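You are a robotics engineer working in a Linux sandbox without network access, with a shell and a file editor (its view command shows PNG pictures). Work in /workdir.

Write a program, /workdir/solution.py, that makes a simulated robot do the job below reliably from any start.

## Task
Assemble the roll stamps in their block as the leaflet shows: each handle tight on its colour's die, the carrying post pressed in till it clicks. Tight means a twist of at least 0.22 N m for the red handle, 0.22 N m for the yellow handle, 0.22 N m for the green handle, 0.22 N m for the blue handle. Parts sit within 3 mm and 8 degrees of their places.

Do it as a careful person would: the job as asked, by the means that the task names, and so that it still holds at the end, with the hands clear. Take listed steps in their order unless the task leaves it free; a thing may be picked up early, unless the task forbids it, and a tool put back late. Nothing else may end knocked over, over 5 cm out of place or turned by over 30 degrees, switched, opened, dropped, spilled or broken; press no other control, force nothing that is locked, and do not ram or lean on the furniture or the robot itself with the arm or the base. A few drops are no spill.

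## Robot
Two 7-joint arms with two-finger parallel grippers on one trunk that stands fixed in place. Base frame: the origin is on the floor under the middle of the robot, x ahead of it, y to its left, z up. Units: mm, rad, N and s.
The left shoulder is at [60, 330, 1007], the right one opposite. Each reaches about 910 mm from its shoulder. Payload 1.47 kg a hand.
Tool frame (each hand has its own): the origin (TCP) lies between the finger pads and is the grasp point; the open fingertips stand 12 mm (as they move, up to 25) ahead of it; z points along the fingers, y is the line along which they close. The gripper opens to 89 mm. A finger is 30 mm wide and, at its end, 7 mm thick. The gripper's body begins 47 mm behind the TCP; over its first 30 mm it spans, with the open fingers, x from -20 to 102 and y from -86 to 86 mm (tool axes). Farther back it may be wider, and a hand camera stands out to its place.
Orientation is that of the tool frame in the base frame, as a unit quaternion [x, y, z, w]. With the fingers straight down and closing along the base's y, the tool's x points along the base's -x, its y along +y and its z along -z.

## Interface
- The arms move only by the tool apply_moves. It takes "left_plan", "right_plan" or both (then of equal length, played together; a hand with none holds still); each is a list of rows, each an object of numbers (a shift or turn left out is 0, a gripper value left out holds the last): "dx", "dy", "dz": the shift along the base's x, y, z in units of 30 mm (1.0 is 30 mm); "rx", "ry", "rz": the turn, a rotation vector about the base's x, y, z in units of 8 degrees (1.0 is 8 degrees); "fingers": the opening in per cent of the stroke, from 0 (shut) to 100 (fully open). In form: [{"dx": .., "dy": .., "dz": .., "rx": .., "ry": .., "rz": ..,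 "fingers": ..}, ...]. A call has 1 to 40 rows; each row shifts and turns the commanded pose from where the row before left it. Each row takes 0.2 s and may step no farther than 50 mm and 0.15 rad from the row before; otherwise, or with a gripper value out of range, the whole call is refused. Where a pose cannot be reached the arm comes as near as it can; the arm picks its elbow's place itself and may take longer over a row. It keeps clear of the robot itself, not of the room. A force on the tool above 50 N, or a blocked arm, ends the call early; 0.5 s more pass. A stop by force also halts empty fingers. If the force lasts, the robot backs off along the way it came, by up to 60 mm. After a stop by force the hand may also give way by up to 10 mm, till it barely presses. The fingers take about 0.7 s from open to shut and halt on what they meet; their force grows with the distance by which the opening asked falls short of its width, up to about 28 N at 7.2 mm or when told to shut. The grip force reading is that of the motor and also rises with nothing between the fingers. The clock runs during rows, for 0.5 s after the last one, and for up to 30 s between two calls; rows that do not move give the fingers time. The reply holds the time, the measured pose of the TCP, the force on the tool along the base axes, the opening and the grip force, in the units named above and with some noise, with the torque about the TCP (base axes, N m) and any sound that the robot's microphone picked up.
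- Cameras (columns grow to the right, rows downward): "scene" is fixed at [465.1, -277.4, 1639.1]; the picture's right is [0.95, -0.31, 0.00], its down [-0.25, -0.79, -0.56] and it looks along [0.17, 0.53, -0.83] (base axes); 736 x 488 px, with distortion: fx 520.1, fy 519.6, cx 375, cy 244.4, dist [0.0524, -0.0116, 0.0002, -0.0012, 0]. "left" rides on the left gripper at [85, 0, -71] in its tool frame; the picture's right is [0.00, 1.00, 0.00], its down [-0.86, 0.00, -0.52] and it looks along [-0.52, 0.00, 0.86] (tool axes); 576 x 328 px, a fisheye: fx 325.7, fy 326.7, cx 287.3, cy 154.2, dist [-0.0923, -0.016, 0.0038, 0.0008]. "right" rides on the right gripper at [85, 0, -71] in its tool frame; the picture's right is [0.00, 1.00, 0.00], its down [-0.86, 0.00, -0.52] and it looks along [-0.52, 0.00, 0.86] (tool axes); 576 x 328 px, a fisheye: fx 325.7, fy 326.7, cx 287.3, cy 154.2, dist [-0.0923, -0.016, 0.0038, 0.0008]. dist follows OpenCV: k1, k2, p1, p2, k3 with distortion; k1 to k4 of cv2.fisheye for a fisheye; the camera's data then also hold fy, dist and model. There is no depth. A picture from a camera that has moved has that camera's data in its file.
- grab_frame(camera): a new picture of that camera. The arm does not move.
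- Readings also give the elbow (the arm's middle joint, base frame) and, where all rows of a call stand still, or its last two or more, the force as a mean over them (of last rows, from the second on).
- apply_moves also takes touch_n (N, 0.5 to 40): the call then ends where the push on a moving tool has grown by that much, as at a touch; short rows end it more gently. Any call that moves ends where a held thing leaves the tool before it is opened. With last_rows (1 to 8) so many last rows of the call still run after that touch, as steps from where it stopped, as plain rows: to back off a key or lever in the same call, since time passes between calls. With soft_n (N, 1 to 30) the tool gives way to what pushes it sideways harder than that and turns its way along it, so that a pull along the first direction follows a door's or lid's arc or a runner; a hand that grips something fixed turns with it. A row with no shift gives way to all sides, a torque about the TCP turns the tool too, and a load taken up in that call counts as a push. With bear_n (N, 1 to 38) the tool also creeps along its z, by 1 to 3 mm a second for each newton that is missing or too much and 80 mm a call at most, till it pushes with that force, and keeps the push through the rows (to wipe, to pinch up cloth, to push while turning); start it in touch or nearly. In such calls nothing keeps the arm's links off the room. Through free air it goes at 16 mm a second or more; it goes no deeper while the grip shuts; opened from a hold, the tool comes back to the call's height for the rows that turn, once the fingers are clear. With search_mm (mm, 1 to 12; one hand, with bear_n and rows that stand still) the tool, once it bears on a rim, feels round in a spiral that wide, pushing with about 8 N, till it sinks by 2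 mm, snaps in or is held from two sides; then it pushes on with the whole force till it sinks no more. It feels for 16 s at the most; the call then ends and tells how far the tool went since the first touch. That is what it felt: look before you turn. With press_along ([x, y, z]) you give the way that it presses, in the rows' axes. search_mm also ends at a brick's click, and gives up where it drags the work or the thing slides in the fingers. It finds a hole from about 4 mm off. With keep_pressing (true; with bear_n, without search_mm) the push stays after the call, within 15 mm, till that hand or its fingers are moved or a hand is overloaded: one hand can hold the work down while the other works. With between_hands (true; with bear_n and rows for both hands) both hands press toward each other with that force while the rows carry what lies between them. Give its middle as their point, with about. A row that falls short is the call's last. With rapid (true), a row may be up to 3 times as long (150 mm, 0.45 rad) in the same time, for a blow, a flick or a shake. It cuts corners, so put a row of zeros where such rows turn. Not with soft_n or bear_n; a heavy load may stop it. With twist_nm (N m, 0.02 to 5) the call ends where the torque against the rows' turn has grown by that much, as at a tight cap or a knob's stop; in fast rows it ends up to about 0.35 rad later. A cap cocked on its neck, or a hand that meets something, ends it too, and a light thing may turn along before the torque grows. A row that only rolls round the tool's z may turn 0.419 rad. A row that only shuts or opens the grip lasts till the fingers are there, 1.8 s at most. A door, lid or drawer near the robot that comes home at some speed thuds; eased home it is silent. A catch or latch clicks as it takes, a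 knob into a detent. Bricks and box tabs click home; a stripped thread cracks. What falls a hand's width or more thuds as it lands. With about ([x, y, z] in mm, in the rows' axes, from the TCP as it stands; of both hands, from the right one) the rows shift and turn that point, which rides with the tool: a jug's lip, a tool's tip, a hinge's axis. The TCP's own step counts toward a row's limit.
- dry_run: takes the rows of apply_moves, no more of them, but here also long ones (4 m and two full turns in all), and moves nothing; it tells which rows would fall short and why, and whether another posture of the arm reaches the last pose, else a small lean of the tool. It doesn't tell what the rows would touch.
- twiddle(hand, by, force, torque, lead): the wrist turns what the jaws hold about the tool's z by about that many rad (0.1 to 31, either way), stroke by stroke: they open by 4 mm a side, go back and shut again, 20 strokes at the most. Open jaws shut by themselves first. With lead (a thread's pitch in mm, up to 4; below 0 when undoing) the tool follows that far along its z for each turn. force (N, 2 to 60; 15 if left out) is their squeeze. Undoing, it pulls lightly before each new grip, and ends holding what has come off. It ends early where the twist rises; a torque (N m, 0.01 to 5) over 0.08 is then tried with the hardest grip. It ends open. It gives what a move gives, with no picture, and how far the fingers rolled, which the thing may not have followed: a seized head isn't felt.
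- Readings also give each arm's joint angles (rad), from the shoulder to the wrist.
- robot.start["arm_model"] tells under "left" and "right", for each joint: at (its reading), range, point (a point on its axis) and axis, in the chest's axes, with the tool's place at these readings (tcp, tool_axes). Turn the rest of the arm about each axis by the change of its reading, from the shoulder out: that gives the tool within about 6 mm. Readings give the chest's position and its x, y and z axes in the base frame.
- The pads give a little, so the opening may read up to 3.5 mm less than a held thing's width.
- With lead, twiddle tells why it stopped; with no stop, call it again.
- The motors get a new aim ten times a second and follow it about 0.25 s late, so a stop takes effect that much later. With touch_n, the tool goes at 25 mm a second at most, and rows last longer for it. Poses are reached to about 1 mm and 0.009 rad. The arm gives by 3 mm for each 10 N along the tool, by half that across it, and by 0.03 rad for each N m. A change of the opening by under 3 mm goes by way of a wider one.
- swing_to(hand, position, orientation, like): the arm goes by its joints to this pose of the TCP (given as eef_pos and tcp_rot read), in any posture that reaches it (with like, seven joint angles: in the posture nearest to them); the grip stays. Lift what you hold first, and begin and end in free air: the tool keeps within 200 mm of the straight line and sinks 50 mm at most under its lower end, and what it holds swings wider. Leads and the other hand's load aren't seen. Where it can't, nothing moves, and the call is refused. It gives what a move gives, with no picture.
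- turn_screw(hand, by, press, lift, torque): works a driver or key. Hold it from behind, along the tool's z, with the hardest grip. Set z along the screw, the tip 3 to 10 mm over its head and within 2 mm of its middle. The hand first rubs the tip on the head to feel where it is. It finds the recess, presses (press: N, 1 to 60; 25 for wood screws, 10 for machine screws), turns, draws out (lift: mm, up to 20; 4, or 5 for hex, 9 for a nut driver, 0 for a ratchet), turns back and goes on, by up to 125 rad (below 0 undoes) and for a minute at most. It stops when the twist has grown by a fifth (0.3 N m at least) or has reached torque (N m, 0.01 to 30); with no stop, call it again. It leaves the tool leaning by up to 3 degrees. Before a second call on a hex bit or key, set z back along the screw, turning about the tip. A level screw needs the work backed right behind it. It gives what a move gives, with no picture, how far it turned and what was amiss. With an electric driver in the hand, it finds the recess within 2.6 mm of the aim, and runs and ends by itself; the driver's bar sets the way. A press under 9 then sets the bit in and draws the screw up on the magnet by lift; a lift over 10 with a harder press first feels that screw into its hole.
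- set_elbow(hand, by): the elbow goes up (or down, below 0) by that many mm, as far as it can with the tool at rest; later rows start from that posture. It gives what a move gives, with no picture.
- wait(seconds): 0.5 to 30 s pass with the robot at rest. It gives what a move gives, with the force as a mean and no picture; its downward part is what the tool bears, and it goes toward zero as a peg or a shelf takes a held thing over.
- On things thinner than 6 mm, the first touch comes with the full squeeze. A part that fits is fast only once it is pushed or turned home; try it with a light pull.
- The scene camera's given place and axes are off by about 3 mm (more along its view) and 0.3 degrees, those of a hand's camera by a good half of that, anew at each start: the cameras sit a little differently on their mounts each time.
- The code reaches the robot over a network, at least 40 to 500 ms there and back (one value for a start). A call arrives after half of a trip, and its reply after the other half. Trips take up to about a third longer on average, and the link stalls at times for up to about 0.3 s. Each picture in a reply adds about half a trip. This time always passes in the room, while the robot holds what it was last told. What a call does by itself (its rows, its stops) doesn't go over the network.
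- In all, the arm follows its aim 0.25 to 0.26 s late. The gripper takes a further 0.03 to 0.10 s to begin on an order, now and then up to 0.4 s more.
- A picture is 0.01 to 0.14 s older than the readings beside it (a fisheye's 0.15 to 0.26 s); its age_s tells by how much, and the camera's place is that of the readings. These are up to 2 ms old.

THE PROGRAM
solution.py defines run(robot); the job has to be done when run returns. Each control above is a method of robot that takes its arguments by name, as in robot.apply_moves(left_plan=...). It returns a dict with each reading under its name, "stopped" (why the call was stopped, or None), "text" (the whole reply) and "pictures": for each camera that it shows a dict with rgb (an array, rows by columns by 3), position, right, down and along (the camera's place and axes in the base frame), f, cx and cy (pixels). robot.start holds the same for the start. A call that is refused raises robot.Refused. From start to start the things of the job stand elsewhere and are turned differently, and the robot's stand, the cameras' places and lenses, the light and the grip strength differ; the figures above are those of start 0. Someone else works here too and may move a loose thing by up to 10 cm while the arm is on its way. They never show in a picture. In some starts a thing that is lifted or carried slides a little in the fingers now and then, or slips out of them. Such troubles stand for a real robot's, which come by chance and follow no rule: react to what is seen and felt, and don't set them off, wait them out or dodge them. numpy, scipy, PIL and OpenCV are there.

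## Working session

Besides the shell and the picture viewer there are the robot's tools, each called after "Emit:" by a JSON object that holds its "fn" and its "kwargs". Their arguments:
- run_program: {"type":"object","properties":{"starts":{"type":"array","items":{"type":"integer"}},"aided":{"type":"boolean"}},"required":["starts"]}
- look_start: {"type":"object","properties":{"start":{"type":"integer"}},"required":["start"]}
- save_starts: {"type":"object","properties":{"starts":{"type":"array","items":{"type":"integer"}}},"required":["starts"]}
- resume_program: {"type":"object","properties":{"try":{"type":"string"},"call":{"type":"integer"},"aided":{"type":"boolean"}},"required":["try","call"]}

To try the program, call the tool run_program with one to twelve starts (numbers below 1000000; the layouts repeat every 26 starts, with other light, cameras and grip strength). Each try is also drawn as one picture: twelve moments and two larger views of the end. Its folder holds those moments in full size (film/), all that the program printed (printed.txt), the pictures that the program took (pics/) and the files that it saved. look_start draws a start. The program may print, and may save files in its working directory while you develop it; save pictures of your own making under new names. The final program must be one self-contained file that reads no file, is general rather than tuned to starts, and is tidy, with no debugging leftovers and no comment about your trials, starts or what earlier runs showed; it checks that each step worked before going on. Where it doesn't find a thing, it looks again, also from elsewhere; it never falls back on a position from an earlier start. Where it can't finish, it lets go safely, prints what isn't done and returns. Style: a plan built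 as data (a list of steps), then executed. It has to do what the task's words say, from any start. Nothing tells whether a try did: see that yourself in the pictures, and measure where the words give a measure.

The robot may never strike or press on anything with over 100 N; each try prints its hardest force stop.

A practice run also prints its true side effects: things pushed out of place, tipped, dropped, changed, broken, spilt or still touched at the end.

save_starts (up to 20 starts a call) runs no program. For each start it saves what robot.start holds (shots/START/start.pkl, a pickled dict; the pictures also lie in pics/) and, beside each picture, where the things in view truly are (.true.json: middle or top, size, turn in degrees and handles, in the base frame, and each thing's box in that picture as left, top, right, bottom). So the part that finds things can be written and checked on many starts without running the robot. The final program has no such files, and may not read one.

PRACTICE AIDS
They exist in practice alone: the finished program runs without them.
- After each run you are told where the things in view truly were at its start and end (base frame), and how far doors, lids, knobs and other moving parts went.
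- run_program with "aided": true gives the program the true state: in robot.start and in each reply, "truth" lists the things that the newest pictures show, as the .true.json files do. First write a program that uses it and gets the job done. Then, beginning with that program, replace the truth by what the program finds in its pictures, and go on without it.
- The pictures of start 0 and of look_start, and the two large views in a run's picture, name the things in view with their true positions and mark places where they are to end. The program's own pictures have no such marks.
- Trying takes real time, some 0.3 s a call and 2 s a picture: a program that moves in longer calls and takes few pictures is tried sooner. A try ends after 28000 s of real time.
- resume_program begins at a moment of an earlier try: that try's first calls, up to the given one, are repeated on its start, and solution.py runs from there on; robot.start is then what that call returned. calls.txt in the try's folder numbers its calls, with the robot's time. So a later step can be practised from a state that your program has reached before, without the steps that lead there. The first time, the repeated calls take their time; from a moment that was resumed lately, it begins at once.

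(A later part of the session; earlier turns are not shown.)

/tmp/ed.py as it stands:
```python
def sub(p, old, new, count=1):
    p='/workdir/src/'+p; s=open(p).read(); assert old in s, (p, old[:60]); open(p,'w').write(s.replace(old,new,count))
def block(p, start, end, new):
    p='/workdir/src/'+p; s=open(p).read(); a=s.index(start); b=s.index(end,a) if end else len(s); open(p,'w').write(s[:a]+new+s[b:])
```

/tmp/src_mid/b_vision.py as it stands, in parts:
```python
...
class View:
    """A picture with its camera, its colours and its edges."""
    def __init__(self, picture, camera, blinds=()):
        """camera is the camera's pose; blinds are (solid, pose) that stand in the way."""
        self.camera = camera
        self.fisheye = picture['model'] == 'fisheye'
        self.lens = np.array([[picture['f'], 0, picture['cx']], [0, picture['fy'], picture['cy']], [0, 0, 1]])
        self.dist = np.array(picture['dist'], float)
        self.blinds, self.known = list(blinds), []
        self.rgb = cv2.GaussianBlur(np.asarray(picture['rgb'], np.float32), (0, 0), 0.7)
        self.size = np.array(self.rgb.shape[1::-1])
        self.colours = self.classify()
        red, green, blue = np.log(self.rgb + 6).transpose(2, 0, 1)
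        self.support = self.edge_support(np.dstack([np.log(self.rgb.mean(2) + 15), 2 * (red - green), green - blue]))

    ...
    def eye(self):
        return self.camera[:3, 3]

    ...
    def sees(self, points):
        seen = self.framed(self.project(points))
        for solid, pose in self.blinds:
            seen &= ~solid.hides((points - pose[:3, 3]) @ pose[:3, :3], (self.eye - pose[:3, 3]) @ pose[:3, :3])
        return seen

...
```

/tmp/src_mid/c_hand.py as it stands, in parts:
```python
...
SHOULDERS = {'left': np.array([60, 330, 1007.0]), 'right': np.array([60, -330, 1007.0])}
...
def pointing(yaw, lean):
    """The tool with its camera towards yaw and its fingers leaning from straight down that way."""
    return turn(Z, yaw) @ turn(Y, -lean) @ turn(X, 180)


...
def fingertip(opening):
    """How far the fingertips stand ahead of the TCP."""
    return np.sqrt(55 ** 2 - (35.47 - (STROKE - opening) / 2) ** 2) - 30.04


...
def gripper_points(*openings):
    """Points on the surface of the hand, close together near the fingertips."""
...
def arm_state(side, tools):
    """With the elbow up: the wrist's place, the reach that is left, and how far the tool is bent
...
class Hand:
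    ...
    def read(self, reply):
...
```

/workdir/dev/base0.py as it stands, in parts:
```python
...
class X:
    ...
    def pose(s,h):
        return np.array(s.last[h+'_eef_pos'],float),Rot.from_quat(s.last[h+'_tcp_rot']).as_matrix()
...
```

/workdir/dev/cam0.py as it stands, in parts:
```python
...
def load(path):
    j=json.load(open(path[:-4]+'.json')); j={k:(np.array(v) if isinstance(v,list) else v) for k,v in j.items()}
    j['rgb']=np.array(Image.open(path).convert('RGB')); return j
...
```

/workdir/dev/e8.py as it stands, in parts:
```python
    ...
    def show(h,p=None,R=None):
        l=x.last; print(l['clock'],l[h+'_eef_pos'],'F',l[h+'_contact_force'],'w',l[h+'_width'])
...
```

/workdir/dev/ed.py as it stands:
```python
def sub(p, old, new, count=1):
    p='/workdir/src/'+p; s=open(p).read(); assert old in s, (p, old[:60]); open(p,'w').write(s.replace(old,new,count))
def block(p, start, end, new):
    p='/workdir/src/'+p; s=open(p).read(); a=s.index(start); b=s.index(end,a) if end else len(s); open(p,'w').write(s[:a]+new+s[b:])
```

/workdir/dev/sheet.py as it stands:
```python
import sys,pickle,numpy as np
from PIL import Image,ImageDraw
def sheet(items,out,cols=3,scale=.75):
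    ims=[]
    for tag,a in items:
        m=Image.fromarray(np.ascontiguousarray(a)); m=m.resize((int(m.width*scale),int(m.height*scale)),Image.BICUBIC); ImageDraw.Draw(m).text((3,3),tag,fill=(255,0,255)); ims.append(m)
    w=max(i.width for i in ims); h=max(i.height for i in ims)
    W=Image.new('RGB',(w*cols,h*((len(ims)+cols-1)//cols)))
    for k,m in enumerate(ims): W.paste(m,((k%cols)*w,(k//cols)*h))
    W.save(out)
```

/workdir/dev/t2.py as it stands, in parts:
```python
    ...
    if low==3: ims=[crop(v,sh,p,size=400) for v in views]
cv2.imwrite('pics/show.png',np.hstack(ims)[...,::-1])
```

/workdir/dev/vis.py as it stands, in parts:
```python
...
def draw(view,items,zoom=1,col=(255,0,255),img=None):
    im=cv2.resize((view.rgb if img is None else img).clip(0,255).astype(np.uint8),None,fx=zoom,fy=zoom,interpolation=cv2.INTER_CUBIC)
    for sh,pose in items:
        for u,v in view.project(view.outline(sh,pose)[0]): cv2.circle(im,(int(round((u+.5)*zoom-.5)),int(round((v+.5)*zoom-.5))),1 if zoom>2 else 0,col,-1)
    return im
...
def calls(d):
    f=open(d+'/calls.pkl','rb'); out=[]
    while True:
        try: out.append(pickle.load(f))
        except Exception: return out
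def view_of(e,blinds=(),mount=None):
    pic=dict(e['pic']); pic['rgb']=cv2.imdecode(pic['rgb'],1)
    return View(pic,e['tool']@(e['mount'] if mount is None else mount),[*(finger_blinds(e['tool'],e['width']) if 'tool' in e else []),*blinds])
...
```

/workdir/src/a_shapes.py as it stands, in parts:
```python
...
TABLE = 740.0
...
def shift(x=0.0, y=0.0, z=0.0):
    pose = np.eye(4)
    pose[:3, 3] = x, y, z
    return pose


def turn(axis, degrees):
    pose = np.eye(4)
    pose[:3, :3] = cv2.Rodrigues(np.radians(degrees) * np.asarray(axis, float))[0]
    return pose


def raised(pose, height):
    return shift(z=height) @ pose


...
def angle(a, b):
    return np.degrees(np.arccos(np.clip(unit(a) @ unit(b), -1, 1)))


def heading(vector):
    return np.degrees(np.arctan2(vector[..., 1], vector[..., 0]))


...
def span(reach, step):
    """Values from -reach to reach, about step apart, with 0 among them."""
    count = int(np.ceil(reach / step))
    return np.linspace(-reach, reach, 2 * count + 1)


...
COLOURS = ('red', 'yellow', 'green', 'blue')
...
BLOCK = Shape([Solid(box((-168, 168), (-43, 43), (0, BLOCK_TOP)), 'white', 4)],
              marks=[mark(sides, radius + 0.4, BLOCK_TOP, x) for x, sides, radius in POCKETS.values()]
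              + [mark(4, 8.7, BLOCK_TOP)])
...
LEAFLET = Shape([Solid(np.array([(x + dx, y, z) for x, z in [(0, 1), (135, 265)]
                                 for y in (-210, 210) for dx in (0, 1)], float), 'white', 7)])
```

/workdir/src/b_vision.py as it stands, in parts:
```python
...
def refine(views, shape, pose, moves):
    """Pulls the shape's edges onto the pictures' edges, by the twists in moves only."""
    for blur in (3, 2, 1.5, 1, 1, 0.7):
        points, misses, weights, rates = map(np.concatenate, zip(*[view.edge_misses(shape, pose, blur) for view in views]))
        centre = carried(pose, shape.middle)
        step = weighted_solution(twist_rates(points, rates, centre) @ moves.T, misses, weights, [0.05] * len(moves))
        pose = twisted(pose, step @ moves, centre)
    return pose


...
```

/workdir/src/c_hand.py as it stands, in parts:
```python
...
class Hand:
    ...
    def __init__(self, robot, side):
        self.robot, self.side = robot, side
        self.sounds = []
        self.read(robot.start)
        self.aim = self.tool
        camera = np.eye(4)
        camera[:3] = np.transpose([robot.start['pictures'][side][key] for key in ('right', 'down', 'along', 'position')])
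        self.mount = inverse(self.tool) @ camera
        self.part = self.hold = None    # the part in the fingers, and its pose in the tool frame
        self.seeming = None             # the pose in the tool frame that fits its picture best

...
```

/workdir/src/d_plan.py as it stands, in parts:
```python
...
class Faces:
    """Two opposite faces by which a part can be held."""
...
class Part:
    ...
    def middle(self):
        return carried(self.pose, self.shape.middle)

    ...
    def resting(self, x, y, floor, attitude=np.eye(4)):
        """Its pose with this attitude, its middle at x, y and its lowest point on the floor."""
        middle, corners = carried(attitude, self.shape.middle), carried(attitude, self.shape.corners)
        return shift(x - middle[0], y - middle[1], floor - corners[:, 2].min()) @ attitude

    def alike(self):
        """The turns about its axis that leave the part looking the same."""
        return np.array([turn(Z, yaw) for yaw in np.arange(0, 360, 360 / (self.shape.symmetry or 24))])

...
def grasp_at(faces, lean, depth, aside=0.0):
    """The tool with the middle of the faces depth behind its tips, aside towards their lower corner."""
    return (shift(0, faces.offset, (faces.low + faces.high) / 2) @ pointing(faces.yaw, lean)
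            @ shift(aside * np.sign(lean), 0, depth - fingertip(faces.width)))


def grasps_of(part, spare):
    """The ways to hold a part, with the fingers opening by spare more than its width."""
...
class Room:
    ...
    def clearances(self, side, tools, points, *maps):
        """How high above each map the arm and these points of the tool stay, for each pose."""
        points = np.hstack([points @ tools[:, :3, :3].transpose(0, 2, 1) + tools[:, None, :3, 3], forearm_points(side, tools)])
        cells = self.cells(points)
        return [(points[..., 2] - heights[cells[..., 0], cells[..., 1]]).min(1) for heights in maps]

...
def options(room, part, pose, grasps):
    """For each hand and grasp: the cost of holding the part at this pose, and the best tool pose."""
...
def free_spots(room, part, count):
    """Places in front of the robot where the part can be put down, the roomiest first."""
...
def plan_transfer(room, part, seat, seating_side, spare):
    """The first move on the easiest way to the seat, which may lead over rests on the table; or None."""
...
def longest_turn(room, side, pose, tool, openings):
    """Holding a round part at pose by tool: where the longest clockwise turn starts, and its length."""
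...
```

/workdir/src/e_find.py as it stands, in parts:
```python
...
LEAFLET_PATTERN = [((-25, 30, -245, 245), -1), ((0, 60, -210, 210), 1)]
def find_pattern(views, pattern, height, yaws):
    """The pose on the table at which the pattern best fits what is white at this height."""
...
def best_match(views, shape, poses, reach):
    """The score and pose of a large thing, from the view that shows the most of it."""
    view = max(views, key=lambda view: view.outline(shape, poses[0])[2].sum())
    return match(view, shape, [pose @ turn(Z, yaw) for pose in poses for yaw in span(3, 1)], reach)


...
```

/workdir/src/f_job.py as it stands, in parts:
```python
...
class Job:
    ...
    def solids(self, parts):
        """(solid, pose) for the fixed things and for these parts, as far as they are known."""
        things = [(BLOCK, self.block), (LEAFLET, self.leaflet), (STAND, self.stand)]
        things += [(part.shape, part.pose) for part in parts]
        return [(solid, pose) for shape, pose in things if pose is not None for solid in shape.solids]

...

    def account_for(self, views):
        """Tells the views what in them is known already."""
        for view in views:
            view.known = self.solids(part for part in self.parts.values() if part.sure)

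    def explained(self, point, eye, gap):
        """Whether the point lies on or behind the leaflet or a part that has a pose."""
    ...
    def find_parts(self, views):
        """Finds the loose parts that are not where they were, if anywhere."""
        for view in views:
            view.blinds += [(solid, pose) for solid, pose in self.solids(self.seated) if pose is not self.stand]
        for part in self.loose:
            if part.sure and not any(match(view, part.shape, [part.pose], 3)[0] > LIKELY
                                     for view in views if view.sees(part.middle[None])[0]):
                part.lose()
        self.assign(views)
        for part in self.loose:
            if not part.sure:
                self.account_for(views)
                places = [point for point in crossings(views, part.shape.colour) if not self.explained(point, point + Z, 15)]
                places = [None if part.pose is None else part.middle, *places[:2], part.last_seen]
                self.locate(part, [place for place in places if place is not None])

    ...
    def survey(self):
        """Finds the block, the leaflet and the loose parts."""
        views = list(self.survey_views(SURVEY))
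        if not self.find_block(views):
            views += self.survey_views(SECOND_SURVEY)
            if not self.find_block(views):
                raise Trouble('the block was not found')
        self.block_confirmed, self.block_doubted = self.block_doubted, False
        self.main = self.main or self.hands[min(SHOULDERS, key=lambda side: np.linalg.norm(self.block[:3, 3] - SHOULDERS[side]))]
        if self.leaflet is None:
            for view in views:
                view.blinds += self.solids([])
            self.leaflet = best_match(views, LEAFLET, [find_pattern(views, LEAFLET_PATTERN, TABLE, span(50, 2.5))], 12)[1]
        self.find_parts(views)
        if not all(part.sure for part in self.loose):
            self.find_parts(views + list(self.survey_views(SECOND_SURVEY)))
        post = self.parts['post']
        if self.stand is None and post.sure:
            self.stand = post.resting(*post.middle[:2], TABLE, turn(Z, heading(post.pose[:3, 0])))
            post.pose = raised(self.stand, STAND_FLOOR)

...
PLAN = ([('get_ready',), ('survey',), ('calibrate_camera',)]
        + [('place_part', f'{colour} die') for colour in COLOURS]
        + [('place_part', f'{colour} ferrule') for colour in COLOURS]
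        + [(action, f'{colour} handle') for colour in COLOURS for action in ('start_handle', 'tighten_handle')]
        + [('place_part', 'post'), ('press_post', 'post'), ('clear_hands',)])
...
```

```bash
cd /workdir && cat > /tmp/e2.py <<'EOF'
exec(open('/workdir/dev/ed.py').read())
F='f_job.py'
sub('b_vision.py', "        for solid, pose in self.blinds:", "        for solid, pose in self.blinds + self.known:")
sub('b_vision.py', "        self.blinds, self.known = list(blinds), []", "        self.blinds = list(blinds)\n        self.known = []     # (solid, pose) of the things in it that need no finding")
sub(F, '''    def account_for(self, views):
        """Tells the views what in them is known already."""
        for view in views:
            view.known = self.solids(part for part in self.parts.values() if part.sure)
''', '''    def account_for(self, views, but=None):
        """Tells the views what in them is known already."""
        for view in views:
            view.known = self.solids(part for part in self.parts.values() if part.sure and part is not but)
''')
sub(F, """            for view in views:
                view.blinds += view.known
""", "")
sub(F, """        for view in views:
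            view.blinds += [(solid, pose) for solid, pose in self.solids(self.seated) if pose is not self.stand]
        for part in self.loose:
            if part.sure""", """        for part in self.loose:
            self.account_for(views, but=part)
            if part.sure""")
sub(F, """        if self.leaflet is None:
            for view in views:
                view.blinds += self.solids([])
""", """        first = self.leaflet is None
        if first:
            self.account_for(views)
""")
sub(F, "        if self.stand is None and post.sure:", "        if first and post.sure:")
EOF
python3 /tmp/e2.py && dev/build.sh debug && cat > dev/t4.py <<'EOF'
exec(open('/workdir/dev/vis.py').read())
# replay the first survey of a run, offline
class R: 
    start=pickle.load(open('shots/0/start.pkl','rb'))
def note(*w): LOG.append(w)
for run in sys.argv[1:]:
    LOG=[]; t=time.time()
    pp=[(rep,e) for n,name,kw,rep,e in calls('runs/'+run) if name=='grab_frame']
    job=Job(R); job.survey_views=lambda st:[view_of(e) for rep,e in pp[:6]]
    job.locate=lambda part,places: print('  LOCATE',part.name,[p.round() for p in places])
    job.survey()
    truth=[t_ for rep,e in pp[:6] for t_ in rep.get('truth',[]) if 'centre' in t_]
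    out=[]
    for w in LOG:
        if w[0]=='assigned':
            p=job.parts[w[1]]; k=w[1].split(); c=[t_['centre'] for t_ in truth if k[-1] in t_['name'] and (k[-1] in('ferrule','post') or k[0] in t_['name'])]
            out.append('%s%s %.2f/%.1f'%(k[0][0],k[-1][0],w[2],min([np.linalg.norm(p.pose[:2,3]-x[:2]) for x in c] or [-1])))
    print(run,' '.join(out),'%.0fs'%(time.time()-t))
EOF
python3 dev/t4.py 016_start3 016_start4 016_start8 013_start1 013_start7 2>&1 | tail -20
```

```text
1473 solution.py
016_start3 yh 0.87/2.8 rf 0.84/0.8 yf 0.83/1.0 gf 0.81/0.9 rh 0.79/4.4 bd 0.79/1.2 gh 0.78/3.9 pp 0.78/4.9 bf 0.78/2.2 yd 0.74/0.8 gd 0.74/1.1 bh 0.74/3.5 rd 0.74/3.5 19s
016_start4 gh 0.87/1.7 rf 0.85/2.7 yf 0.84/2.7 bd 0.84/2.3 gf 0.83/1.6 bf 0.81/1.9 bh 0.81/2.7 rd 0.79/4.0 yh 0.79/1.6 rh 0.79/1.6 pp 0.79/1.9 yd 0.78/2.2 gd 0.77/3.2 21s
016_start8 rf 0.84/5.5 yf 0.84/5.0 gh 0.82/0.7 gf 0.81/3.8 bd 0.80/4.7 rh 0.79/1.0 bf 0.79/1.3 rd 0.79/4.7 gd 0.78/4.5 bh 0.77/0.5 yh 0.76/1.0 pp 0.75/0.6 yd 0.71/5.8 19s
Traceback (most recent call last):
  File "/workdir/dev/t4.py", line 11, in <module>
    job.survey()
    ~~~~~~~~~~^^
  File "/workdir/src/f_job.py", line 327, in survey
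    raise Trouble('the block was not found')
Trouble: the block was not found
```

```bash
cd /workdir && ls shots/0 shots/0/pics; python3 - <<'EOF'
import json,glob
f=sorted(glob.glob('/workdir/shots/0/pics/*scene.true.json'))[0]
d=json.load(open(f)); print(type(d)); 
for t in (d if isinstance(d,list) else d['things']): print({k:v for k,v in t.items() if k!='box'})
EOF
ls dev
```

```text
shots/0:
pics
start.pkl

shots/0/pics:
000_left.json
000_left.png
000_left.true.json
000_right.json
000_right.png
000_right.true.json
000_scene.json
000_scene.png
000_scene.true.json
<class 'dict'>
{'name': 'marble stamp block', 'centre': [730.0, 198.0, 756.0], 'size': [336.0, 86.0, 32.0], 'yaw': -86.0, 'tilt': 0, 'foot_top_z': [740.0, 772.0]}
{'name': 'red kaiser die', 'centre': [682.0, 438.0, 761.0], 'size': [55.0, 53.0, 43.0], 'yaw': -73.0, 'tilt': 0, 'foot_top_z': [740.0, 783.0]}
{'name': 'ferrule', 'centre': [589.0, 288.0, 745.0], 'size': [25.0, 25.0, 10.0], 'yaw': -16.0, 'tilt': 0, 'foot_top_z': [740.0, 750.0]}
{'name': 'yellow cross die', 'centre': [591.0, 545.0, 761.0], 'size': [45.0, 45.0, 43.0], 'yaw': -72.0, 'tilt': 0, 'foot_top_z': [740.0, 783.0]}
{'name': 'ferrule', 'centre': [641.0, 254.0, 745.0], 'size': [25.0, 25.0, 10.0], 'yaw': -21.0, 'tilt': 0, 'foot_top_z': [740.0, 750.0]}
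{'name': 'green star die', 'centre': [835.0, 549.0, 761.0], 'size': [58.0, 50.0, 43.0], 'yaw': -42.0, 'tilt': 0, 'foot_top_z': [740.0, 783.0]}
{'name': 'ferrule', 'centre': [644.0, 32.0, 745.0], 'size': [25.0, 25.0, 10.0], 'yaw': 12.0, 'tilt': 0, 'foot_top_z': [740.0, 750.0]}
{'name': 'blue flower die', 'centre': [571.0, 356.0, 761.0], 'size': [52.0, 52.0, 43.0], 'yaw': -61.0, 'tilt': 0, 'foot_top_z': [740.0, 783.0]}
{'name': 'ferrule', 'centre': [603.0, 169.0, 745.0], 'size': [25.0, 25.0, 10.0], 'yaw': 8.0, 'tilt': 0, 'foot_top_z': [740.0, 750.0]}
{'name': 'red handle', 'centre': [801.0, -64.0, 770.0], 'size': [34.0, 34.0, 60.0], 'yaw': -15.0, 'tilt': 0, 'foot_top_z': [740.0, 800.0]}
{'name': 'yellow handle', 'centre': [566.0, 24.0, 770.0], 'size': [34.0, 34.0, 60.0], 'yaw': -5.0, 'tilt': 0, 'foot_top_z': [740.0, 800.0]}
{'name': 'green handle', 'centre': [645.0, -17.0, 770.0], 'size': [34.0, 34.0, 60.0], 'yaw': 0.0, 'tilt': 0, 'foot_top_z': [740.0, 800.0]}
{'name': 'blue handle', 'centre': [536.0, -51.0, 770.0], 'size': [34.0, 34.0, 60.0], 'yaw': -6.0, 'tilt': 0, 'foot_top_z': [740.0, 800.0]}
{'name': 'carrying post', 'centre': [892.0, 15.0, 808.0], 'size': [54.0, 16.0, 124.0], 'yaw': -93.0, 'tilt': 0, 'foot_top_z': [746.0, 870.0]}
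{'name': 'starter tin', 'centre': [629.0, -300.0, 749.0], 'size': [49.0, 49.0, 19.0], 'yaw': -84.0, 'tilt': 0, 'foot_top_z': [740.0, 759.0]}
{'name': 'sea salt box', 'centre': [729.0, -300.0, 749.0], 'size': [58.0, 38.0, 19.0], 'yaw': -94.0, 'tilt': 0, 'foot_top_z': [740.0, 759.0]}
base0.py
build.sh
cal.pkl
cal1.py
cal2.py
cam0.py
debug.py
e1.py
e2.py
e3.py
e4.py
e5.py
e6.py
e7.py
e8.py
ed.py
fit0.py
j1.py
mont.py
sheet.py
show.py
t1.py
t2.py
t3.py
t4.py
vis.py
```

```bash
cd /workdir && cat > dev/lay.py <<'EOF'
exec(open('/workdir/dev/vis.py').read())
def things(s):
    out={}
    for f in glob.glob(f'/workdir/shots/{s}/pics/*.true.json'):
        for t in json.load(open(f))['things']:
            if 'centre' in t: out[(t['name'],tuple(t['centre']))]=t
    return list(out.values())
class R: start=pickle.load(open('/workdir/shots/0/start.pkl','rb'))
def job_of(s,rng=None):
    job=Job(R); T=things(s); fer=[c+' ferrule' for c in COLOURS]
    job.leaflet=shift(935,200,TABLE); job.main=job.hands['left']
    for t in T:
        n=t['name']; x,y,_=t['centre']; pose=shift(x,y,TABLE)@turn(Z,t['yaw']); k=n.split()
        if 'block' in n: job.block=pose
        elif 'post' in n: job.stand=pose@turn(Z,90); job.parts['post'].pose=raised(job.stand,6)
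        elif n=='ferrule': job.parts[fer.pop(0)].pose=pose
        elif k[-1] in('die','handle'): job.parts[k[0]+' '+k[-1]].pose=pose
        elif 'leaflet' in n or 'sheet' in n: job.leaflet=pose@turn(Z,90)@shift(-60)
    return job
if __name__=='__main__':
    import collections; D=collections.defaultdict(list)
    for s in range(26):
        for t in things(s):
            if not any(w in t['name'] for w in('die','handle','ferrule','post','block')): D[t['name']].append(t['centre']+t['size'])
        j=job_of(s); m=[n for n,p in j.parts.items() if p.pose is None]
        if m or j.block is None: print(s,m,j.block is None)
    for k,v in D.items(): print(k,len(v),np.min(v,0),np.max(v,0))
EOF
python3 dev/lay.py
```

```text
Traceback (most recent call last):
  File "/workdir/dev/lay.py", line 24, in <module>
    if not any(w in t['name'] for w in('die','handle','ferrule','post','block')): D[t['name']].append(t['centre']+t['size'])
                                                                                                                  ~^^^^^^^^
KeyError: 'size'
```

```bash
cd /workdir && sed -i "s/t\['centre'\]+t\['size'\])/t['centre']+t.get('size',[0,0,0]))/" dev/lay.py && python3 dev/lay.py | cut -c1-200 | head -40
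```

```text
Traceback (most recent call last):
  File "/workdir/dev/lay.py", line 25, in <module>
    j=job_of(s); m=[n for n,p in j.parts.items() if p.pose is None]
  File "/workdir/dev/lay.py", line 13, in job_of
    n=t['name']; x,y,_=t['centre']; pose=shift(x,y,TABLE)@turn(Z,t['yaw']); k=n.split()
                                                                 ~^^^^^^^
KeyError: 'yaw'
```

```bash
cd /workdir && sed -i "s/turn(Z,t\['yaw'\]); k=/turn(Z,t.get('yaw',0)); k=/" dev/lay.py && python3 dev/lay.py | cut -c1-200 | head -40
```

```text
starter tin 16 [ 629. -300.  749.   49.   49.   19.] [ 629. -300.  749.   49.   49.   19.]
sea salt box 9 [ 729. -300.  749.   58.   38.   19.] [ 729. -300.  749.   58.   38.   19.]
green sheer curtain 4 [ 410.  778. 1247.    0.    0.    0.] [ 410.  779. 1247.    0.    0.    0.]
small stand 5 [777. -95. 753.  56.  56.  26.] [794. -53. 753.  56.  56.  26.]
green mailer front wall 2 [ 565. -600.  741.    0.    0.    0.] [ 565. -600.  741.    0.    0.    0.]
ribbed candle stand 1 [ 198. 1045.  976.  180.  180.  124.] [ 198. 1045.  976.  180.  180.  124.]
green mailer left front ear 1 [ 566. -486.  741.    0.    0.    0.] [ 566. -486.  741.    0.    0.    0.]
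```

```bash
cd /workdir && python3 - <<'EOF'
import json,glob
d=json.load(open('/workdir/shots/0/pics/000_scene.true.json')); print(d.keys())
print([t['name'] for t in d['things'] if 'centre' not in t])
EOF
grep -h "leaflet" runs/016_start3/*.txt | head -3 | cut -c1-300; ls runs/016_start3
```

```text
dict_keys(['time_s', 'things'])
[]
calls.pkl
calls.txt
film
film.png
log.txt
pics
printed.txt
solution.py
```

```bash
cd /workdir && sed -i "s/shift(935,200,TABLE)/shift(960,200,TABLE)/" dev/lay.py && cat > dev/t5.py <<'EOF'
__name__='x'; exec(open('/workdir/dev/lay.py').read())
def route(job,part):
    out=[]
    for _ in range(6):
        room,seat=job.room(without=part),job.block@part.seat
        t=plan_transfer(room,part,seat,'left',16); tight=''
        if t is None: t=plan_transfer(room,part,seat,'left',7); tight='!'
        if t is None: return out+['NONE'],None
        out.append('%s%s%d%s'%(tight,t.side[0].upper(),t.grasp.key[1],'' if t.ending=='seat' else t.ending[0]+('%d'%angle(t.place[:3,2],Z) if t.place[2,2]<.99 else '')))
        part.pose=t.place
        if t.ending=='seat': return out,t
        if t.ending=='tip': part.pose=part.resting(*part.middle[:2],TABLE,turn(Z,17))
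    return out+['LOOP'],None
def stroke(job,part):
    faces,opening=part.faces[0],45
    room,pose=job.room(without=part),raised(job.block@part.seat,-2.5)
    tools=[grasp_at(faces,lean,fingertip(faces.width)) for lean in range(0,46,5)]
    strokes=[(tool,*longest_turn(room,'left',raised(pose,-2),tool,[34,opening])) for tool in tools]
    tool,start,length=max(strokes,key=lambda s:min(s[2],200)-angle(s[0][:3,2],-Z)); return '%d/%d'%(angle(tool[:3,2],-Z),length)
if sys.argv[1]=='all':
  for s in map(int,sys.argv[2:]):
    job=job_of(s); row=[]; t0=time.time()
    for step in PLAN:
        if step[0] in('place_part','start_handle'):
            p=job.parts[step[1]]; r,t=route(job,p); p.pose=job.block@p.seat; p.seated=True
            if step[0]=='start_handle' and t: r[-1]+='(%d;%s)'%(longest_turn(job.room(without=p),'left',t.place,t.grasp.tool,[34,46])[1],stroke(job,p))
            row.append('>'.join(r))
    print(s,' '.join(row),'%.0fs'%(time.time()-t0),flush=True)
EOF
(OMP_NUM_THREADS=1 python3 dev/t5.py all $(seq 0 12) > /tmp/a.txt 2>&1 & OMP_NUM_THREADS=1 python3 dev/t5.py all $(seq 13 25) > /tmp/b.txt 2>&1; wait); cat /tmp/a.txt /tmp/b.txt
```

```text
0 L0 L0 L30r>L0 L10 L0 L0 L0 L10 R30r>L10(270;0/270) L10(270;0/270) L10(200;0/270) L10(130;15/150) NONE 8s
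1 L0 L0 L10 L10 L0 L0 L10 L10 R10r>L10(270;0/270) L10(270;0/270) L10(200;0/270) L10(120;15/140) R30r>L10 9s
2 L10 L10 L20 L10 L0 L10 L10 L10 R10r>L10(200;0/270) L10(200;0/270) L20(170;5/170) L10(120;15/140) R40r>L20 8s
3 L10 L0 L40r>L10 L10 L0 L0 L10 L20 R10r>L10(270;0/270) L10(270;0/270) L20(180;0/270) L20(130;15/110) R40r>L10 10s
4 L0 L0 L30r>L0 L0 L0 L0 L0 L0 L20(190;0/270) L10(240;0/270) R40r>L10(240;0/270) L10(220;0/270) R30r>L10 9s
5 L0 L0 L20 L10 L0 L0 L0 L10 R10r>L10(270;0/270) L10(270;0/270) L10(210;0/270) L20(150;15/150) R40r>L10 9s
6 L0 L0 L30r>L10 L20 L0 L0 L10 L20 R20r>L10(270;0/270) L10(230;0/270) L20(160;15/160) L20(120;15/100) R30r>L10 8s
7 L10 L10 L10 L10 L20 L10 L10 L10 R10r>L20(130;25/140) L10(120;15/140) L10(130;25/160) L10(120;15/140) R30r>L20 8s
8 L0 L0 L30r>L10 L20 L0 L0 L10 L20 R0r>L10(270;0/270) L10(260;0/270) L10(150;10/160) L20(120;15/100) R20r>L10 9s
9 L10 L0 L30r>L0 L0 L0 L0 L0 L0 R10r>L10(210;0/270) L10(240;0/270) L20(200;0/270) L10(210;0/270) R20r>L10 9s
10 L10 L10 L40r>L10 L10 L20 L10 L10 L10 R10r>L20(130;25/140) L10(130;15/150) L10(160;10/170) L10(160;15/170) R30r>L20 9s
11 L10 L0 L10 L10 L0 L0 L10 L10 L20(180;0/270) L10(200;0/270) L10(180;0/270) R10r>L10(130;15/150) R30r>L10 8s
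12 L10 L0 L30r>L0 L0 L0 L0 L0 L0 R20r>L10(200;0/270) L10(230;0/270) L10(250;0/270) L10(230;0/270) R40r>L20 9s
13 L0 L0 L10 L10 L0 L0 L0 L10 R20r>L10(270;0/270) L10(270;0/270) L20(190;0/270) L20(160;10/160) NONE 9s
14 L0 L0 L20 L10 L0 L0 L10 L10 R20r>L10(270;0/270) L10(250;0/270) L10(180;0/270) L10(120;15/140) R20r>L10 9s
15 L0 L0 L20 L10 L0 L0 L0 L10 L20(270;0/270) L10(270;0/270) L20(210;0/270) L20(170;0/270) R40r>L10 6s
16 L0 L0 L30r>L10 L20 L0 L0 L10 L20 L20(220;0/270) L10(230;0/270) L10(130;20/150) L20(100;15/70) R20r>L20 7s
17 L20 L10 NONE L10 L0 L0 L10 L20 R10r>L10(220;0/270) L10(200;0/270) L10(140;15/160) L20(120;15/110) R30r>L20 8s
18 L0 L0 L40r>L10 L10 L0 L0 L10 L20 L20(190;0/270) L10(210;0/270) L10(160;10/170) L20(140;15/130) R30r>L10 7s
19 L10 L0 L10 L10 L0 L0 L10 L10 L20(190;0/270) L10(220;0/270) L10(200;0/270) L10(160;10/170) L30 6s
20 L0 L0 L20 L20 L0 L0 L10 L20 R10r>L10(230;0/270) L20(190;0/270) L10(130;25/160) L20(110;15/90) R20r>L20 8s
21 L20 L0 L10 L20 L0 L0 L10 L20 R10r>L10(270;0/270) L10(260;0/270) L10(160;15/170) L20(120;15/100) R40r>L10 8s
22 L10 L0 L20 L10 L0 L0 L10 L20 R10r>L10(270;0/270) L10(270;0/270) L10(180;0/270) L20(130;15/120) R30r>L10 8s
23 L0 L0 L40r>L10 L20 L0 L0 L10 L20 L20(230;0/270) L10(250;0/270) L10(140;15/160) L20(110;15/90) R30r>L10 7s
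24 L0 L0 L10 L10 L0 L0 L10 L20 R10r>L10(270;0/270) L20(240;0/270) L10(190;0/270) L20(130;15/120) NONE 9s
25 L0 L0 L40r>L10 L10 L0 L0 L10 L20 R20r>L10(270;0/270) L20(220;0/270) L10(180;0/270) L20(130;15/120) R50r>L10 10s
```

```bash
cd /workdir && cat > dev/t6.py <<'EOF'
__name__='x'; exec(open('/workdir/dev/lay.py').read())
out={}; ims=[]
for s in range(26):
    st=pickle.load(open(f'shots/{s}/start.pkl','rb')); p=st['pictures']['scene']
    cam=np.eye(4); cam[:3]=np.transpose([p[k] for k in('right','down','along','position')])
    p=dict(p); p.setdefault('model','x'); p.setdefault('fy',p['f']); p.setdefault('dist',[0]*5)
    v=View(p,cam); j=job_of(s); v.known=[(BLOCK.solids[0],j.block)]
    sc,L=best_match([v],LEAFLET,[find_pattern([v],LEAFLET_PATTERN,TABLE,span(50,2.5))],12); out[s]=L
    print(s,'%.2f'%sc,fmt(L),end='; ')
    if s in(0,13,17,24): ims.append(draw(v,[(LEAFLET,L)]))
pickle.dump(out,open('dev/leaflets.pkl','wb'))
h=min(i.shape[0] for i in ims); w=min(i.shape[1] for i in ims); ims=[i[:h,:w] for i in ims]
cv2.imwrite('pics/show.png',np.vstack([np.hstack(ims[:2]),np.hstack(ims[2:])])[...,::-1])
EOF
python3 dev/t6.py
```

```text
0 0.70 <906.0 280.0 740.0|0.0 0.0 2.6>; 1 0.67 <874.6 169.0 740.0|0.0 0.0 18.0>; 2 0.72 <913.3 309.0 740.0|0.0 0.0 3.1>; 3 0.66 <925.8 167.0 740.0|0.0 0.0 5.3>; 4 0.68 <888.6 79.6 740.0|0.0 0.0 0.9>; 5 0.72 <862.9 233.2 740.0|0.0 0.0 -0.9>; 6 0.63 <965.3 67.1 740.0|0.0 0.0 -2.7>; 7 0.69 <963.1 292.9 740.0|0.0 0.0 4.3>; 8 0.68 <905.3 90.3 740.0|0.0 0.0 -12.0>; 9 0.73 <883.1 182.1 740.0|0.0 0.0 -7.4>; 10 0.66 <970.2 162.4 740.0|0.0 0.0 3.2>; 11 0.72 <888.7 276.3 740.0|0.0 0.0 -8.4>; 12 0.66 <971.4 209.9 740.0|0.0 0.0 -6.0>; 13 0.70 <920.9 255.0 740.0|0.0 0.0 4.0>; 14 0.62 <985.8 167.2 740.0|0.0 0.0 -0.3>; 15 0.66 <915.2 152.1 740.0|0.0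 0.0 11.2>; 16 0.55 <923.0 130.0 740.0|0.0 0.0 -10.2>; 17 0.68 <956.6 138.7 740.0|0.0 0.0 5.6>; 18 0.68 <904.7 166.1 740.0|0.0 0.0 -3.6>; 19 0.67 <881.4 219.2 740.0|0.0 0.0 -4.8>; 20 0.71 <958.2 293.6 740.0|0.0 0.0 -12.2>; 21 0.67 <953.5 88.5 740.0|0.0 0.0 -9.8>; 22 0.54 <917.2 219.6 740.0|0.0 0.0 5.9>; 23 0.69 <924.3 64.5 740.0|0.0 0.0 1.3>; 24 0.63 <951.6 260.0 740.0|0.0 0.0 -6.7>; 25 0.28 <1169.8 -67.2 740.0|0.0 0.0 -0.0>; 
```

View /workdir/pics/show.png

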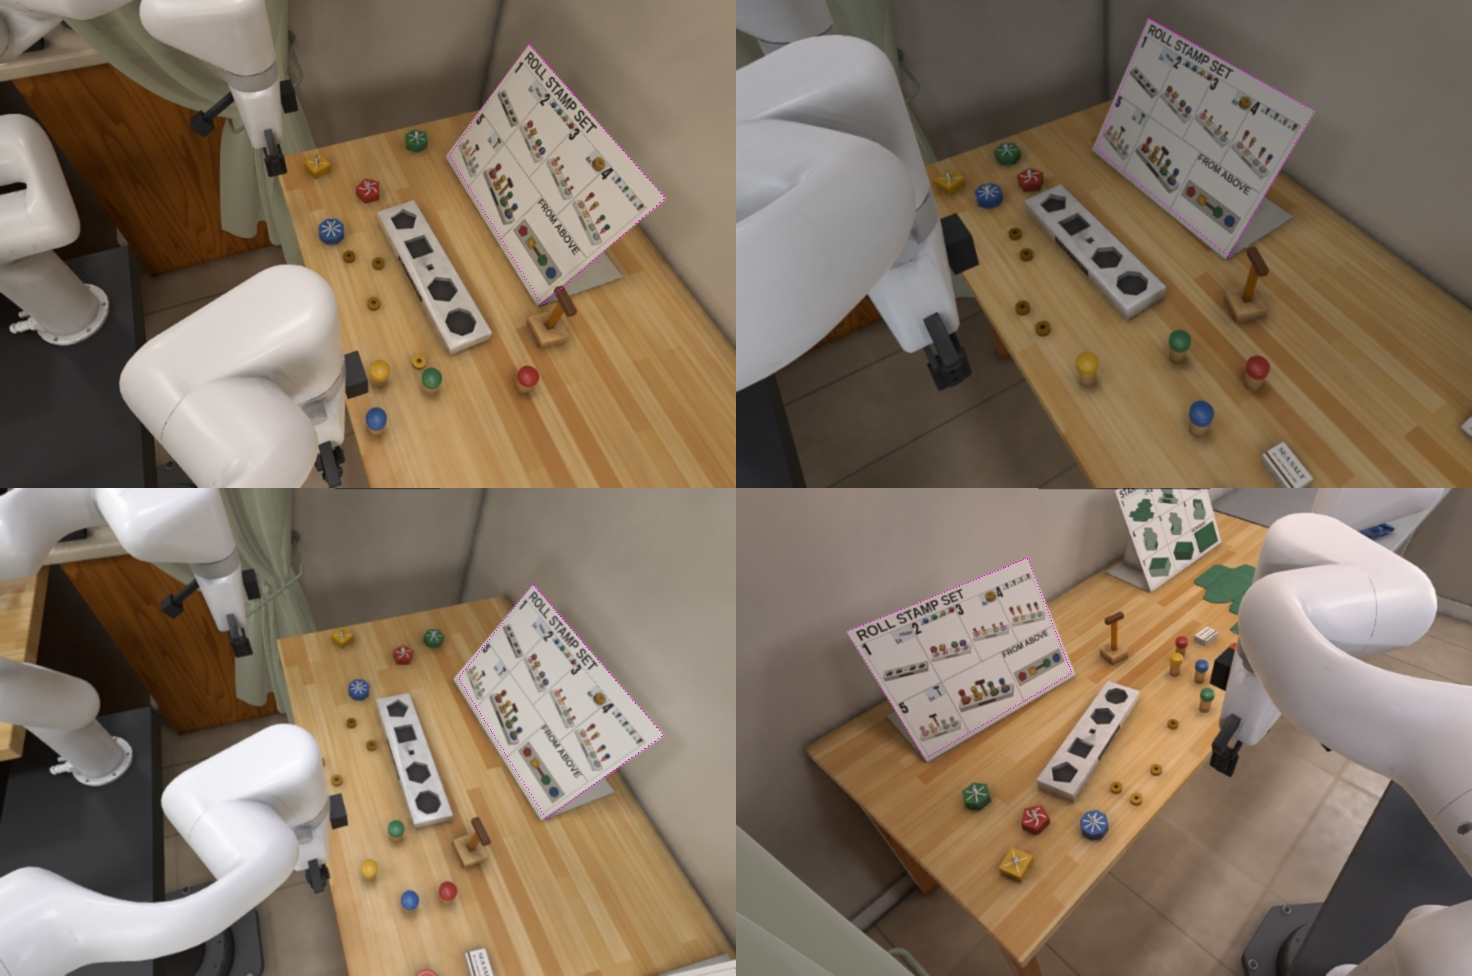

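```bash
cd /workdir && sed -i "s/job.leaflet=shift(960,200,TABLE)/job.leaflet=pickle.load(open('\/workdir\/dev\/leaflets.pkl','rb'))[s]/" dev/lay.py && (OMP_NUM_THREADS=1 python3 dev/t5.py all $(seq 0 12) > /tmp/a.txt 2>&1 & OMP_NUM_THREADS=1 python3 dev/t5.py all $(seq 13 25) > /tmp/b.txt 2>&1; wait); cat /tmp/a.txt /tmp/b.txt | grep -E "NONE|!|LOOP|Error|[4-9]0r|>L[3-9]"; python3 - <<'EOF'
__name__='x'; exec(open('/workdir/dev/lay.py').read())
for s in (0,13,17,24):
    j=job_of(s); print(s,fmt(j.parts['post'].pose),fmt(j.parts['green die'].pose),fmt(j.block))
EOF
```

```text
0 L0 L0 L30r>L0 L10 L0 L0 L0 L10 R30r>L10(270;0/270) L10(270;0/270) L10(200;0/270) L10(130;15/150) NONE 9s
2 L10 L10 L20 L10 L0 L10 L10 L10 R10r>L10(200;0/270) L10(200;0/270) L20(170;5/170) L10(120;15/140) R40r>L20 6s
3 L10 L0 L40r>L10 L10 L0 L0 L10 L20 R10r>L10(270;0/270) L10(270;0/270) L20(180;0/270) L20(130;15/110) R40r>L10 9s
4 L0 L0 L30r>L0 L0 L0 L0 L0 L0 L20(190;0/270) L10(240;0/270) R40r>L10(240;0/270) L10(220;0/270) R30r>L10 10s
5 L0 L0 L20 L10 L0 L0 L0 L10 R10r>L10(270;0/270) L10(270;0/270) L10(210;0/270) L20(150;15/150) R40r>L10 9s
10 L10 L10 L40r>L10 L10 L20 L10 L10 L10 R10r>L20(130;25/140) L10(130;15/150) L10(160;10/170) L10(160;15/170) R30r>L20 10s
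12 L10 L0 L30r>L0 L0 L0 L0 L0 L0 R20r>L10(200;0/270) L10(230;0/270) L10(250;0/270) L10(230;0/270) R40r>L20 9s
13 L0 L0 L10 L10 L0 L0 L0 L10 R20r>L10(270;0/270) L10(270;0/270) L20(190;0/270) L20(160;10/160) NONE 9s
15 L0 L0 L20 L10 L0 L0 L0 L10 L20(270;0/270) L10(270;0/270) L20(210;0/270) L20(170;0/270) R40r>L10 6s
17 L20 L10 NONE L10 L0 L0 L10 L20 R10r>L10(220;0/270) L10(200;0/270) L10(140;15/160) L20(120;15/110) R30r>L20 9s
18 L0 L0 L40r>L10 L10 L0 L0 L10 L20 L20(190;0/270) L10(210;0/270) L10(160;10/170) L20(140;15/130) R30r>L10 7s
21 L20 L0 L10 L20 L0 L0 L10 L20 R10r>L10(270;0/270) L10(260;0/270) L10(160;15/170) L20(120;15/100) R40r>L10 10s
23 L0 L0 L40r>L10 L20 L0 L0 L10 L20 L20(230;0/270) L10(250;0/270) L10(140;15/160) L20(110;15/90) R30r>L10 8s
24 L0 L0 L10 L10 L0 L0 L10 L20 R10r>L10(270;0/270) L20(240;0/270) L10(190;0/270) L20(130;15/120) NONE 10s
25 L0 L0 L40r>L10 L10 L0 L0 L10 L20 R20r>L10(270;0/270) L20(220;0/270) L10(180;0/270) L20(130;15/120) R50r>L10 10s
0 <892.0 15.0 746.0|0.0 0.0 -3.0> <835.0 549.0 740.0|0.0 0.0 -42.0> <730.0 198.0 740.0|0.0 0.0 -86.0>
13 <875.0 -61.0 746.0|0.0 0.0 -20.0> <718.0 539.0 740.0|0.0 0.0 -29.0> <722.0 197.0 740.0|0.0 0.0 -87.0>
17 <794.0 -95.0 746.0|0.0 0.0 4.0> <922.0 491.0 740.0|0.0 0.0 -78.0> <745.0 149.0 740.0|-0.0 -0.0 -92.0>
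24 <877.0 -75.0 746.0|0.0 0.0 -12.0> <796.0 459.0 740.0|0.0 0.0 -31.0> <722.0 189.0 740.0|0.0 0.0 -76.0>
```

```bash
cd /workdir && cat > dev/t7.py <<'EOF'
__name__='x'; exec(open('/workdir/dev/lay.py').read())
for s,n in [(0,'post'),(13,'post'),(24,'post'),(17,'green die')]:
    job=job_of(s); part=job.parts[n]
    for st in PLAN:
        if st[1:]==(n,): break
        if st[0] in('place_part','start_handle'): p=job.parts[st[1]]; p.pose=job.block@p.seat
    room=job.room(without=part); G=grasps_of(part,16); ch=list(product(SHOULDERS,G))
    def feas(pose):
        c,_=options(room,part,pose,G); return sorted({(sd[0],int(g.key[0]),g.key[1]) for (sd,g),v in zip(ch,c) if np.isfinite(v)})
    print(s,n,'first',feas(part.pose))
    side='right' if n=='post' else 'left'
    for lean in range(20,71,10):
        t=shift(*part.middle)@pointing(heading(part.middle-SHOULDERS[side]),lean)
        print('   lean',lean,[np.round(arm_state(side,raised(t,h))[1:],2) for h in(0,60)])
    for spot in free_spots(room,part,5): print('   spot',spot[:2],max([f[2] for f in feas(part.resting(*spot)) if f[0]==side[0]],default=None))
EOF
python3 dev/t7.py
```

```text
0 post first []
   lean 20 [array([-98.48,   0.88]), array([-105.84,    0.92])]
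   lean 30 [array([-63.19,   0.76]), array([-68.39,   0.82])]
   lean 40 [array([-34.82,   0.6 ]), array([-37.12,   0.67])]
   lean 50 [array([-15.15,   0.4 ]), array([-13.94,   0.48])]
   lean 60 [array([-5.6 ,  0.17]), array([-0.42,  0.26])]
   lean 70 [array([-6.9 , -0.07]), array([ 2.4 , -0.06])]
   spot [680. -30.] 60
   spot [610. -40.] 60
   spot [610.  70.] 60
   spot [ 670. -100.] 60
   spot [ 600. -110.] 60
13 post first [('r', 0, -60), ('r', 0, 60)]
   lean 20 [array([-56.19,   0.89]), array([-63.99,   0.92])]
   lean 30 [array([-20.79,   0.77]), array([-26.31,   0.82])]
   lean 40 [array([7.63, 0.48]), array([5.17, 0.58])]
   lean 50 [array([27.2 ,  0.14]), array([28.5 ,  0.23])]
   lean 60 [array([36.45, -0.15]), array([41.99, -0.07])]
   lean 70 [array([34.63, -0.38]), array([44.57, -0.33])]
   spot [680. -30.] 60
   spot [610. -60.] 60
   spot [610.  20.] 60
   spot [ 670. -100.] 60
   spot [ 610. -140.] 60
24 post first [('r', 0, -50), ('r', 0, 50)]
   lean 20 [array([-53.82,   0.89]), array([-61.65,   0.92])]
   lean 30 [array([-18.42,   0.77]), array([-23.96,   0.82])]
   lean 40 [array([10.01,  0.46]), array([7.54, 0.56])]
   lean 50 [array([29.57,  0.13]), array([30.87,  0.22])]
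   lean 60 [array([38.8 , -0.16]), array([44.36, -0.08])]
   lean 70 [array([36.95, -0.39]), array([46.93, -0.34])]
   spot [610. -30.] 60
   spot [680. -60.] 60
   spot [ 620. -100.] 60
   spot [660.  20.] 60
   spot [610.  70.] 60
17 green die first []
   lean 20 [array([-73.68,   0.8 ]), array([-72.22,   0.85])]
   lean 30 [array([-43.08,   0.65]), array([-38.92,   0.72])]
   lean 40 [array([-20.69,   0.46]), array([-13.17,   0.54])]
   lean 50 [array([-8.05,  0.24]), array([3.3 , 0.24])]
   lean 60 [array([-6.13, -0.  ]), array([ 9.26, -0.07])]
   lean 70 [array([-29.  ,  -0.02]), array([ 4.25, -0.26])]
   spot [570. 350.] 50
   spot [600. 220.] 50
   spot [580. 420.] 50
   spot [640. 110.] 50
   spot [680. 480.] 50
```

```bash
cd /workdir && cat > dev/t7.py <<'EOF'
__name__='x'; exec(open('/workdir/dev/lay.py').read())
for s,n in [(0,'post'),(13,'post'),(24,'post'),(25,'post'),(17,'green die')]:
    job=job_of(s); part=job.parts[n]
    for st in PLAN:
        if st[1:]==(n,): break
        if st[0] in('place_part','start_handle'): p=job.parts[st[1]]; p.pose=job.block@p.seat
    room=job.room(without=part)
    F=part.faces+([Faces(y,7,27,43) for y in range(0,60,10)] if 'die' in n else [])
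    print(s,n)
    for side in SHOULDERS:
      for f in F:
        out=[]
        for lean in range(35,76,5):
            T=part.pose@part.alike()@grasp_at(f,lean,8); _,sp,b=arm_state(side,T); i=sp.argmax()
            cl=room.clearances(side,T[i:i+1],gripper_points(f.width,f.width+16),room.tight)[0][0]
            if sp[i]>-6: out.append('%d:%.0f/%.2f/%.0f'%(lean,sp[i],b[i],cl))
        if out: print('  ',side,f.yaw,f.width.__round__(),f.low,' '.join(out))
EOF
python3 dev/t7.py
```

```text
0 post
   left 0 54 111 50:-1/0.44/79 55:7/0.21/65 60:13/0.05/52 65:16/-0.08/38 70:18/-0.18/24 75:18/-0.27/10
   right 0 54 111 65:-3/0.17/38 70:-0/0.07/24 75:1/-0.08/10
13 post
   left 0 54 111 55:-1/0.30/80 60:4/0.09/80 65:5/-0.05/80 70:4/-0.16/80 75:-1/-0.11/80
   right 0 54 111 50:1/0.48/80 55:7/0.33/80 60:11/0.21/80 65:14/0.10/80 70:17/-0.00/80 75:18/-0.10/80
24 post
   left 0 54 111 65:-6/0.12/80 70:-5/0.03/80
   right 0 54 111 40:-2/0.65/81 45:9/0.46/81 50:17/0.32/80 55:23/0.19/80 60:28/0.07/80 65:31/-0.03/80 70:32/-0.13/80 75:33/-0.22/80
25 post
   right 90 16 111 40:3/0.61/81 45:13/0.46/81 50:21/0.34/80 55:27/0.22/80 60:31/0.11/80 65:34/0.00/80 70:36/-0.09/80 75:38/-0.19/80
17 green die
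   left 0 50 14.5 60:-3/0.16/2 65:-1/0.07/2 70:0/-0.06/-4 75:0/-0.15/-12
   left 0 50 3 60:-4/0.16/-3 65:-2/0.06/-3 70:-1/-0.03/-10 75:-1/-0.13/-18
   left 0 7 27 55:-1/0.28/18 60:3/0.11/18 65:5/-0.02/18 70:6/-0.12/13 75:6/-0.22/4
   left 10 7 27 45:-3/0.43/19 50:4/0.23/18 55:10/0.07/18 60:13/-0.06/18 65:14/-0.16/18 70:14/-0.25/13 75:12/-0.30/4
   left 20 7 27 45:3/0.33/19 50:10/0.14/18 55:14/-0.02/18 60:16/-0.15/18 65:15/-0.24/18 70:12/-0.28/13 75:10/-0.31/4
   left 30 7 27 40:-5/0.51/19 45:4/0.30/19 50:11/0.11/18 55:15/-0.04/18 60:16/-0.17/18 65:14/-0.28/17 70:7/-0.28/13 75:2/-0.18/4
   left 40 7 27 45:1/0.36/19 50:9/0.16/18 55:14/-0.00/18 60:16/-0.13/18 65:16/-0.22/18 70:14/-0.28/13 75:12/-0.32/4
   left 50 7 27 45:-6/0.44/19 50:2/0.28/18 55:7/0.11/18 60:11/-0.02/18 65:13/-0.13/18 70:13/-0.22/13 75:12/-0.29/4
```

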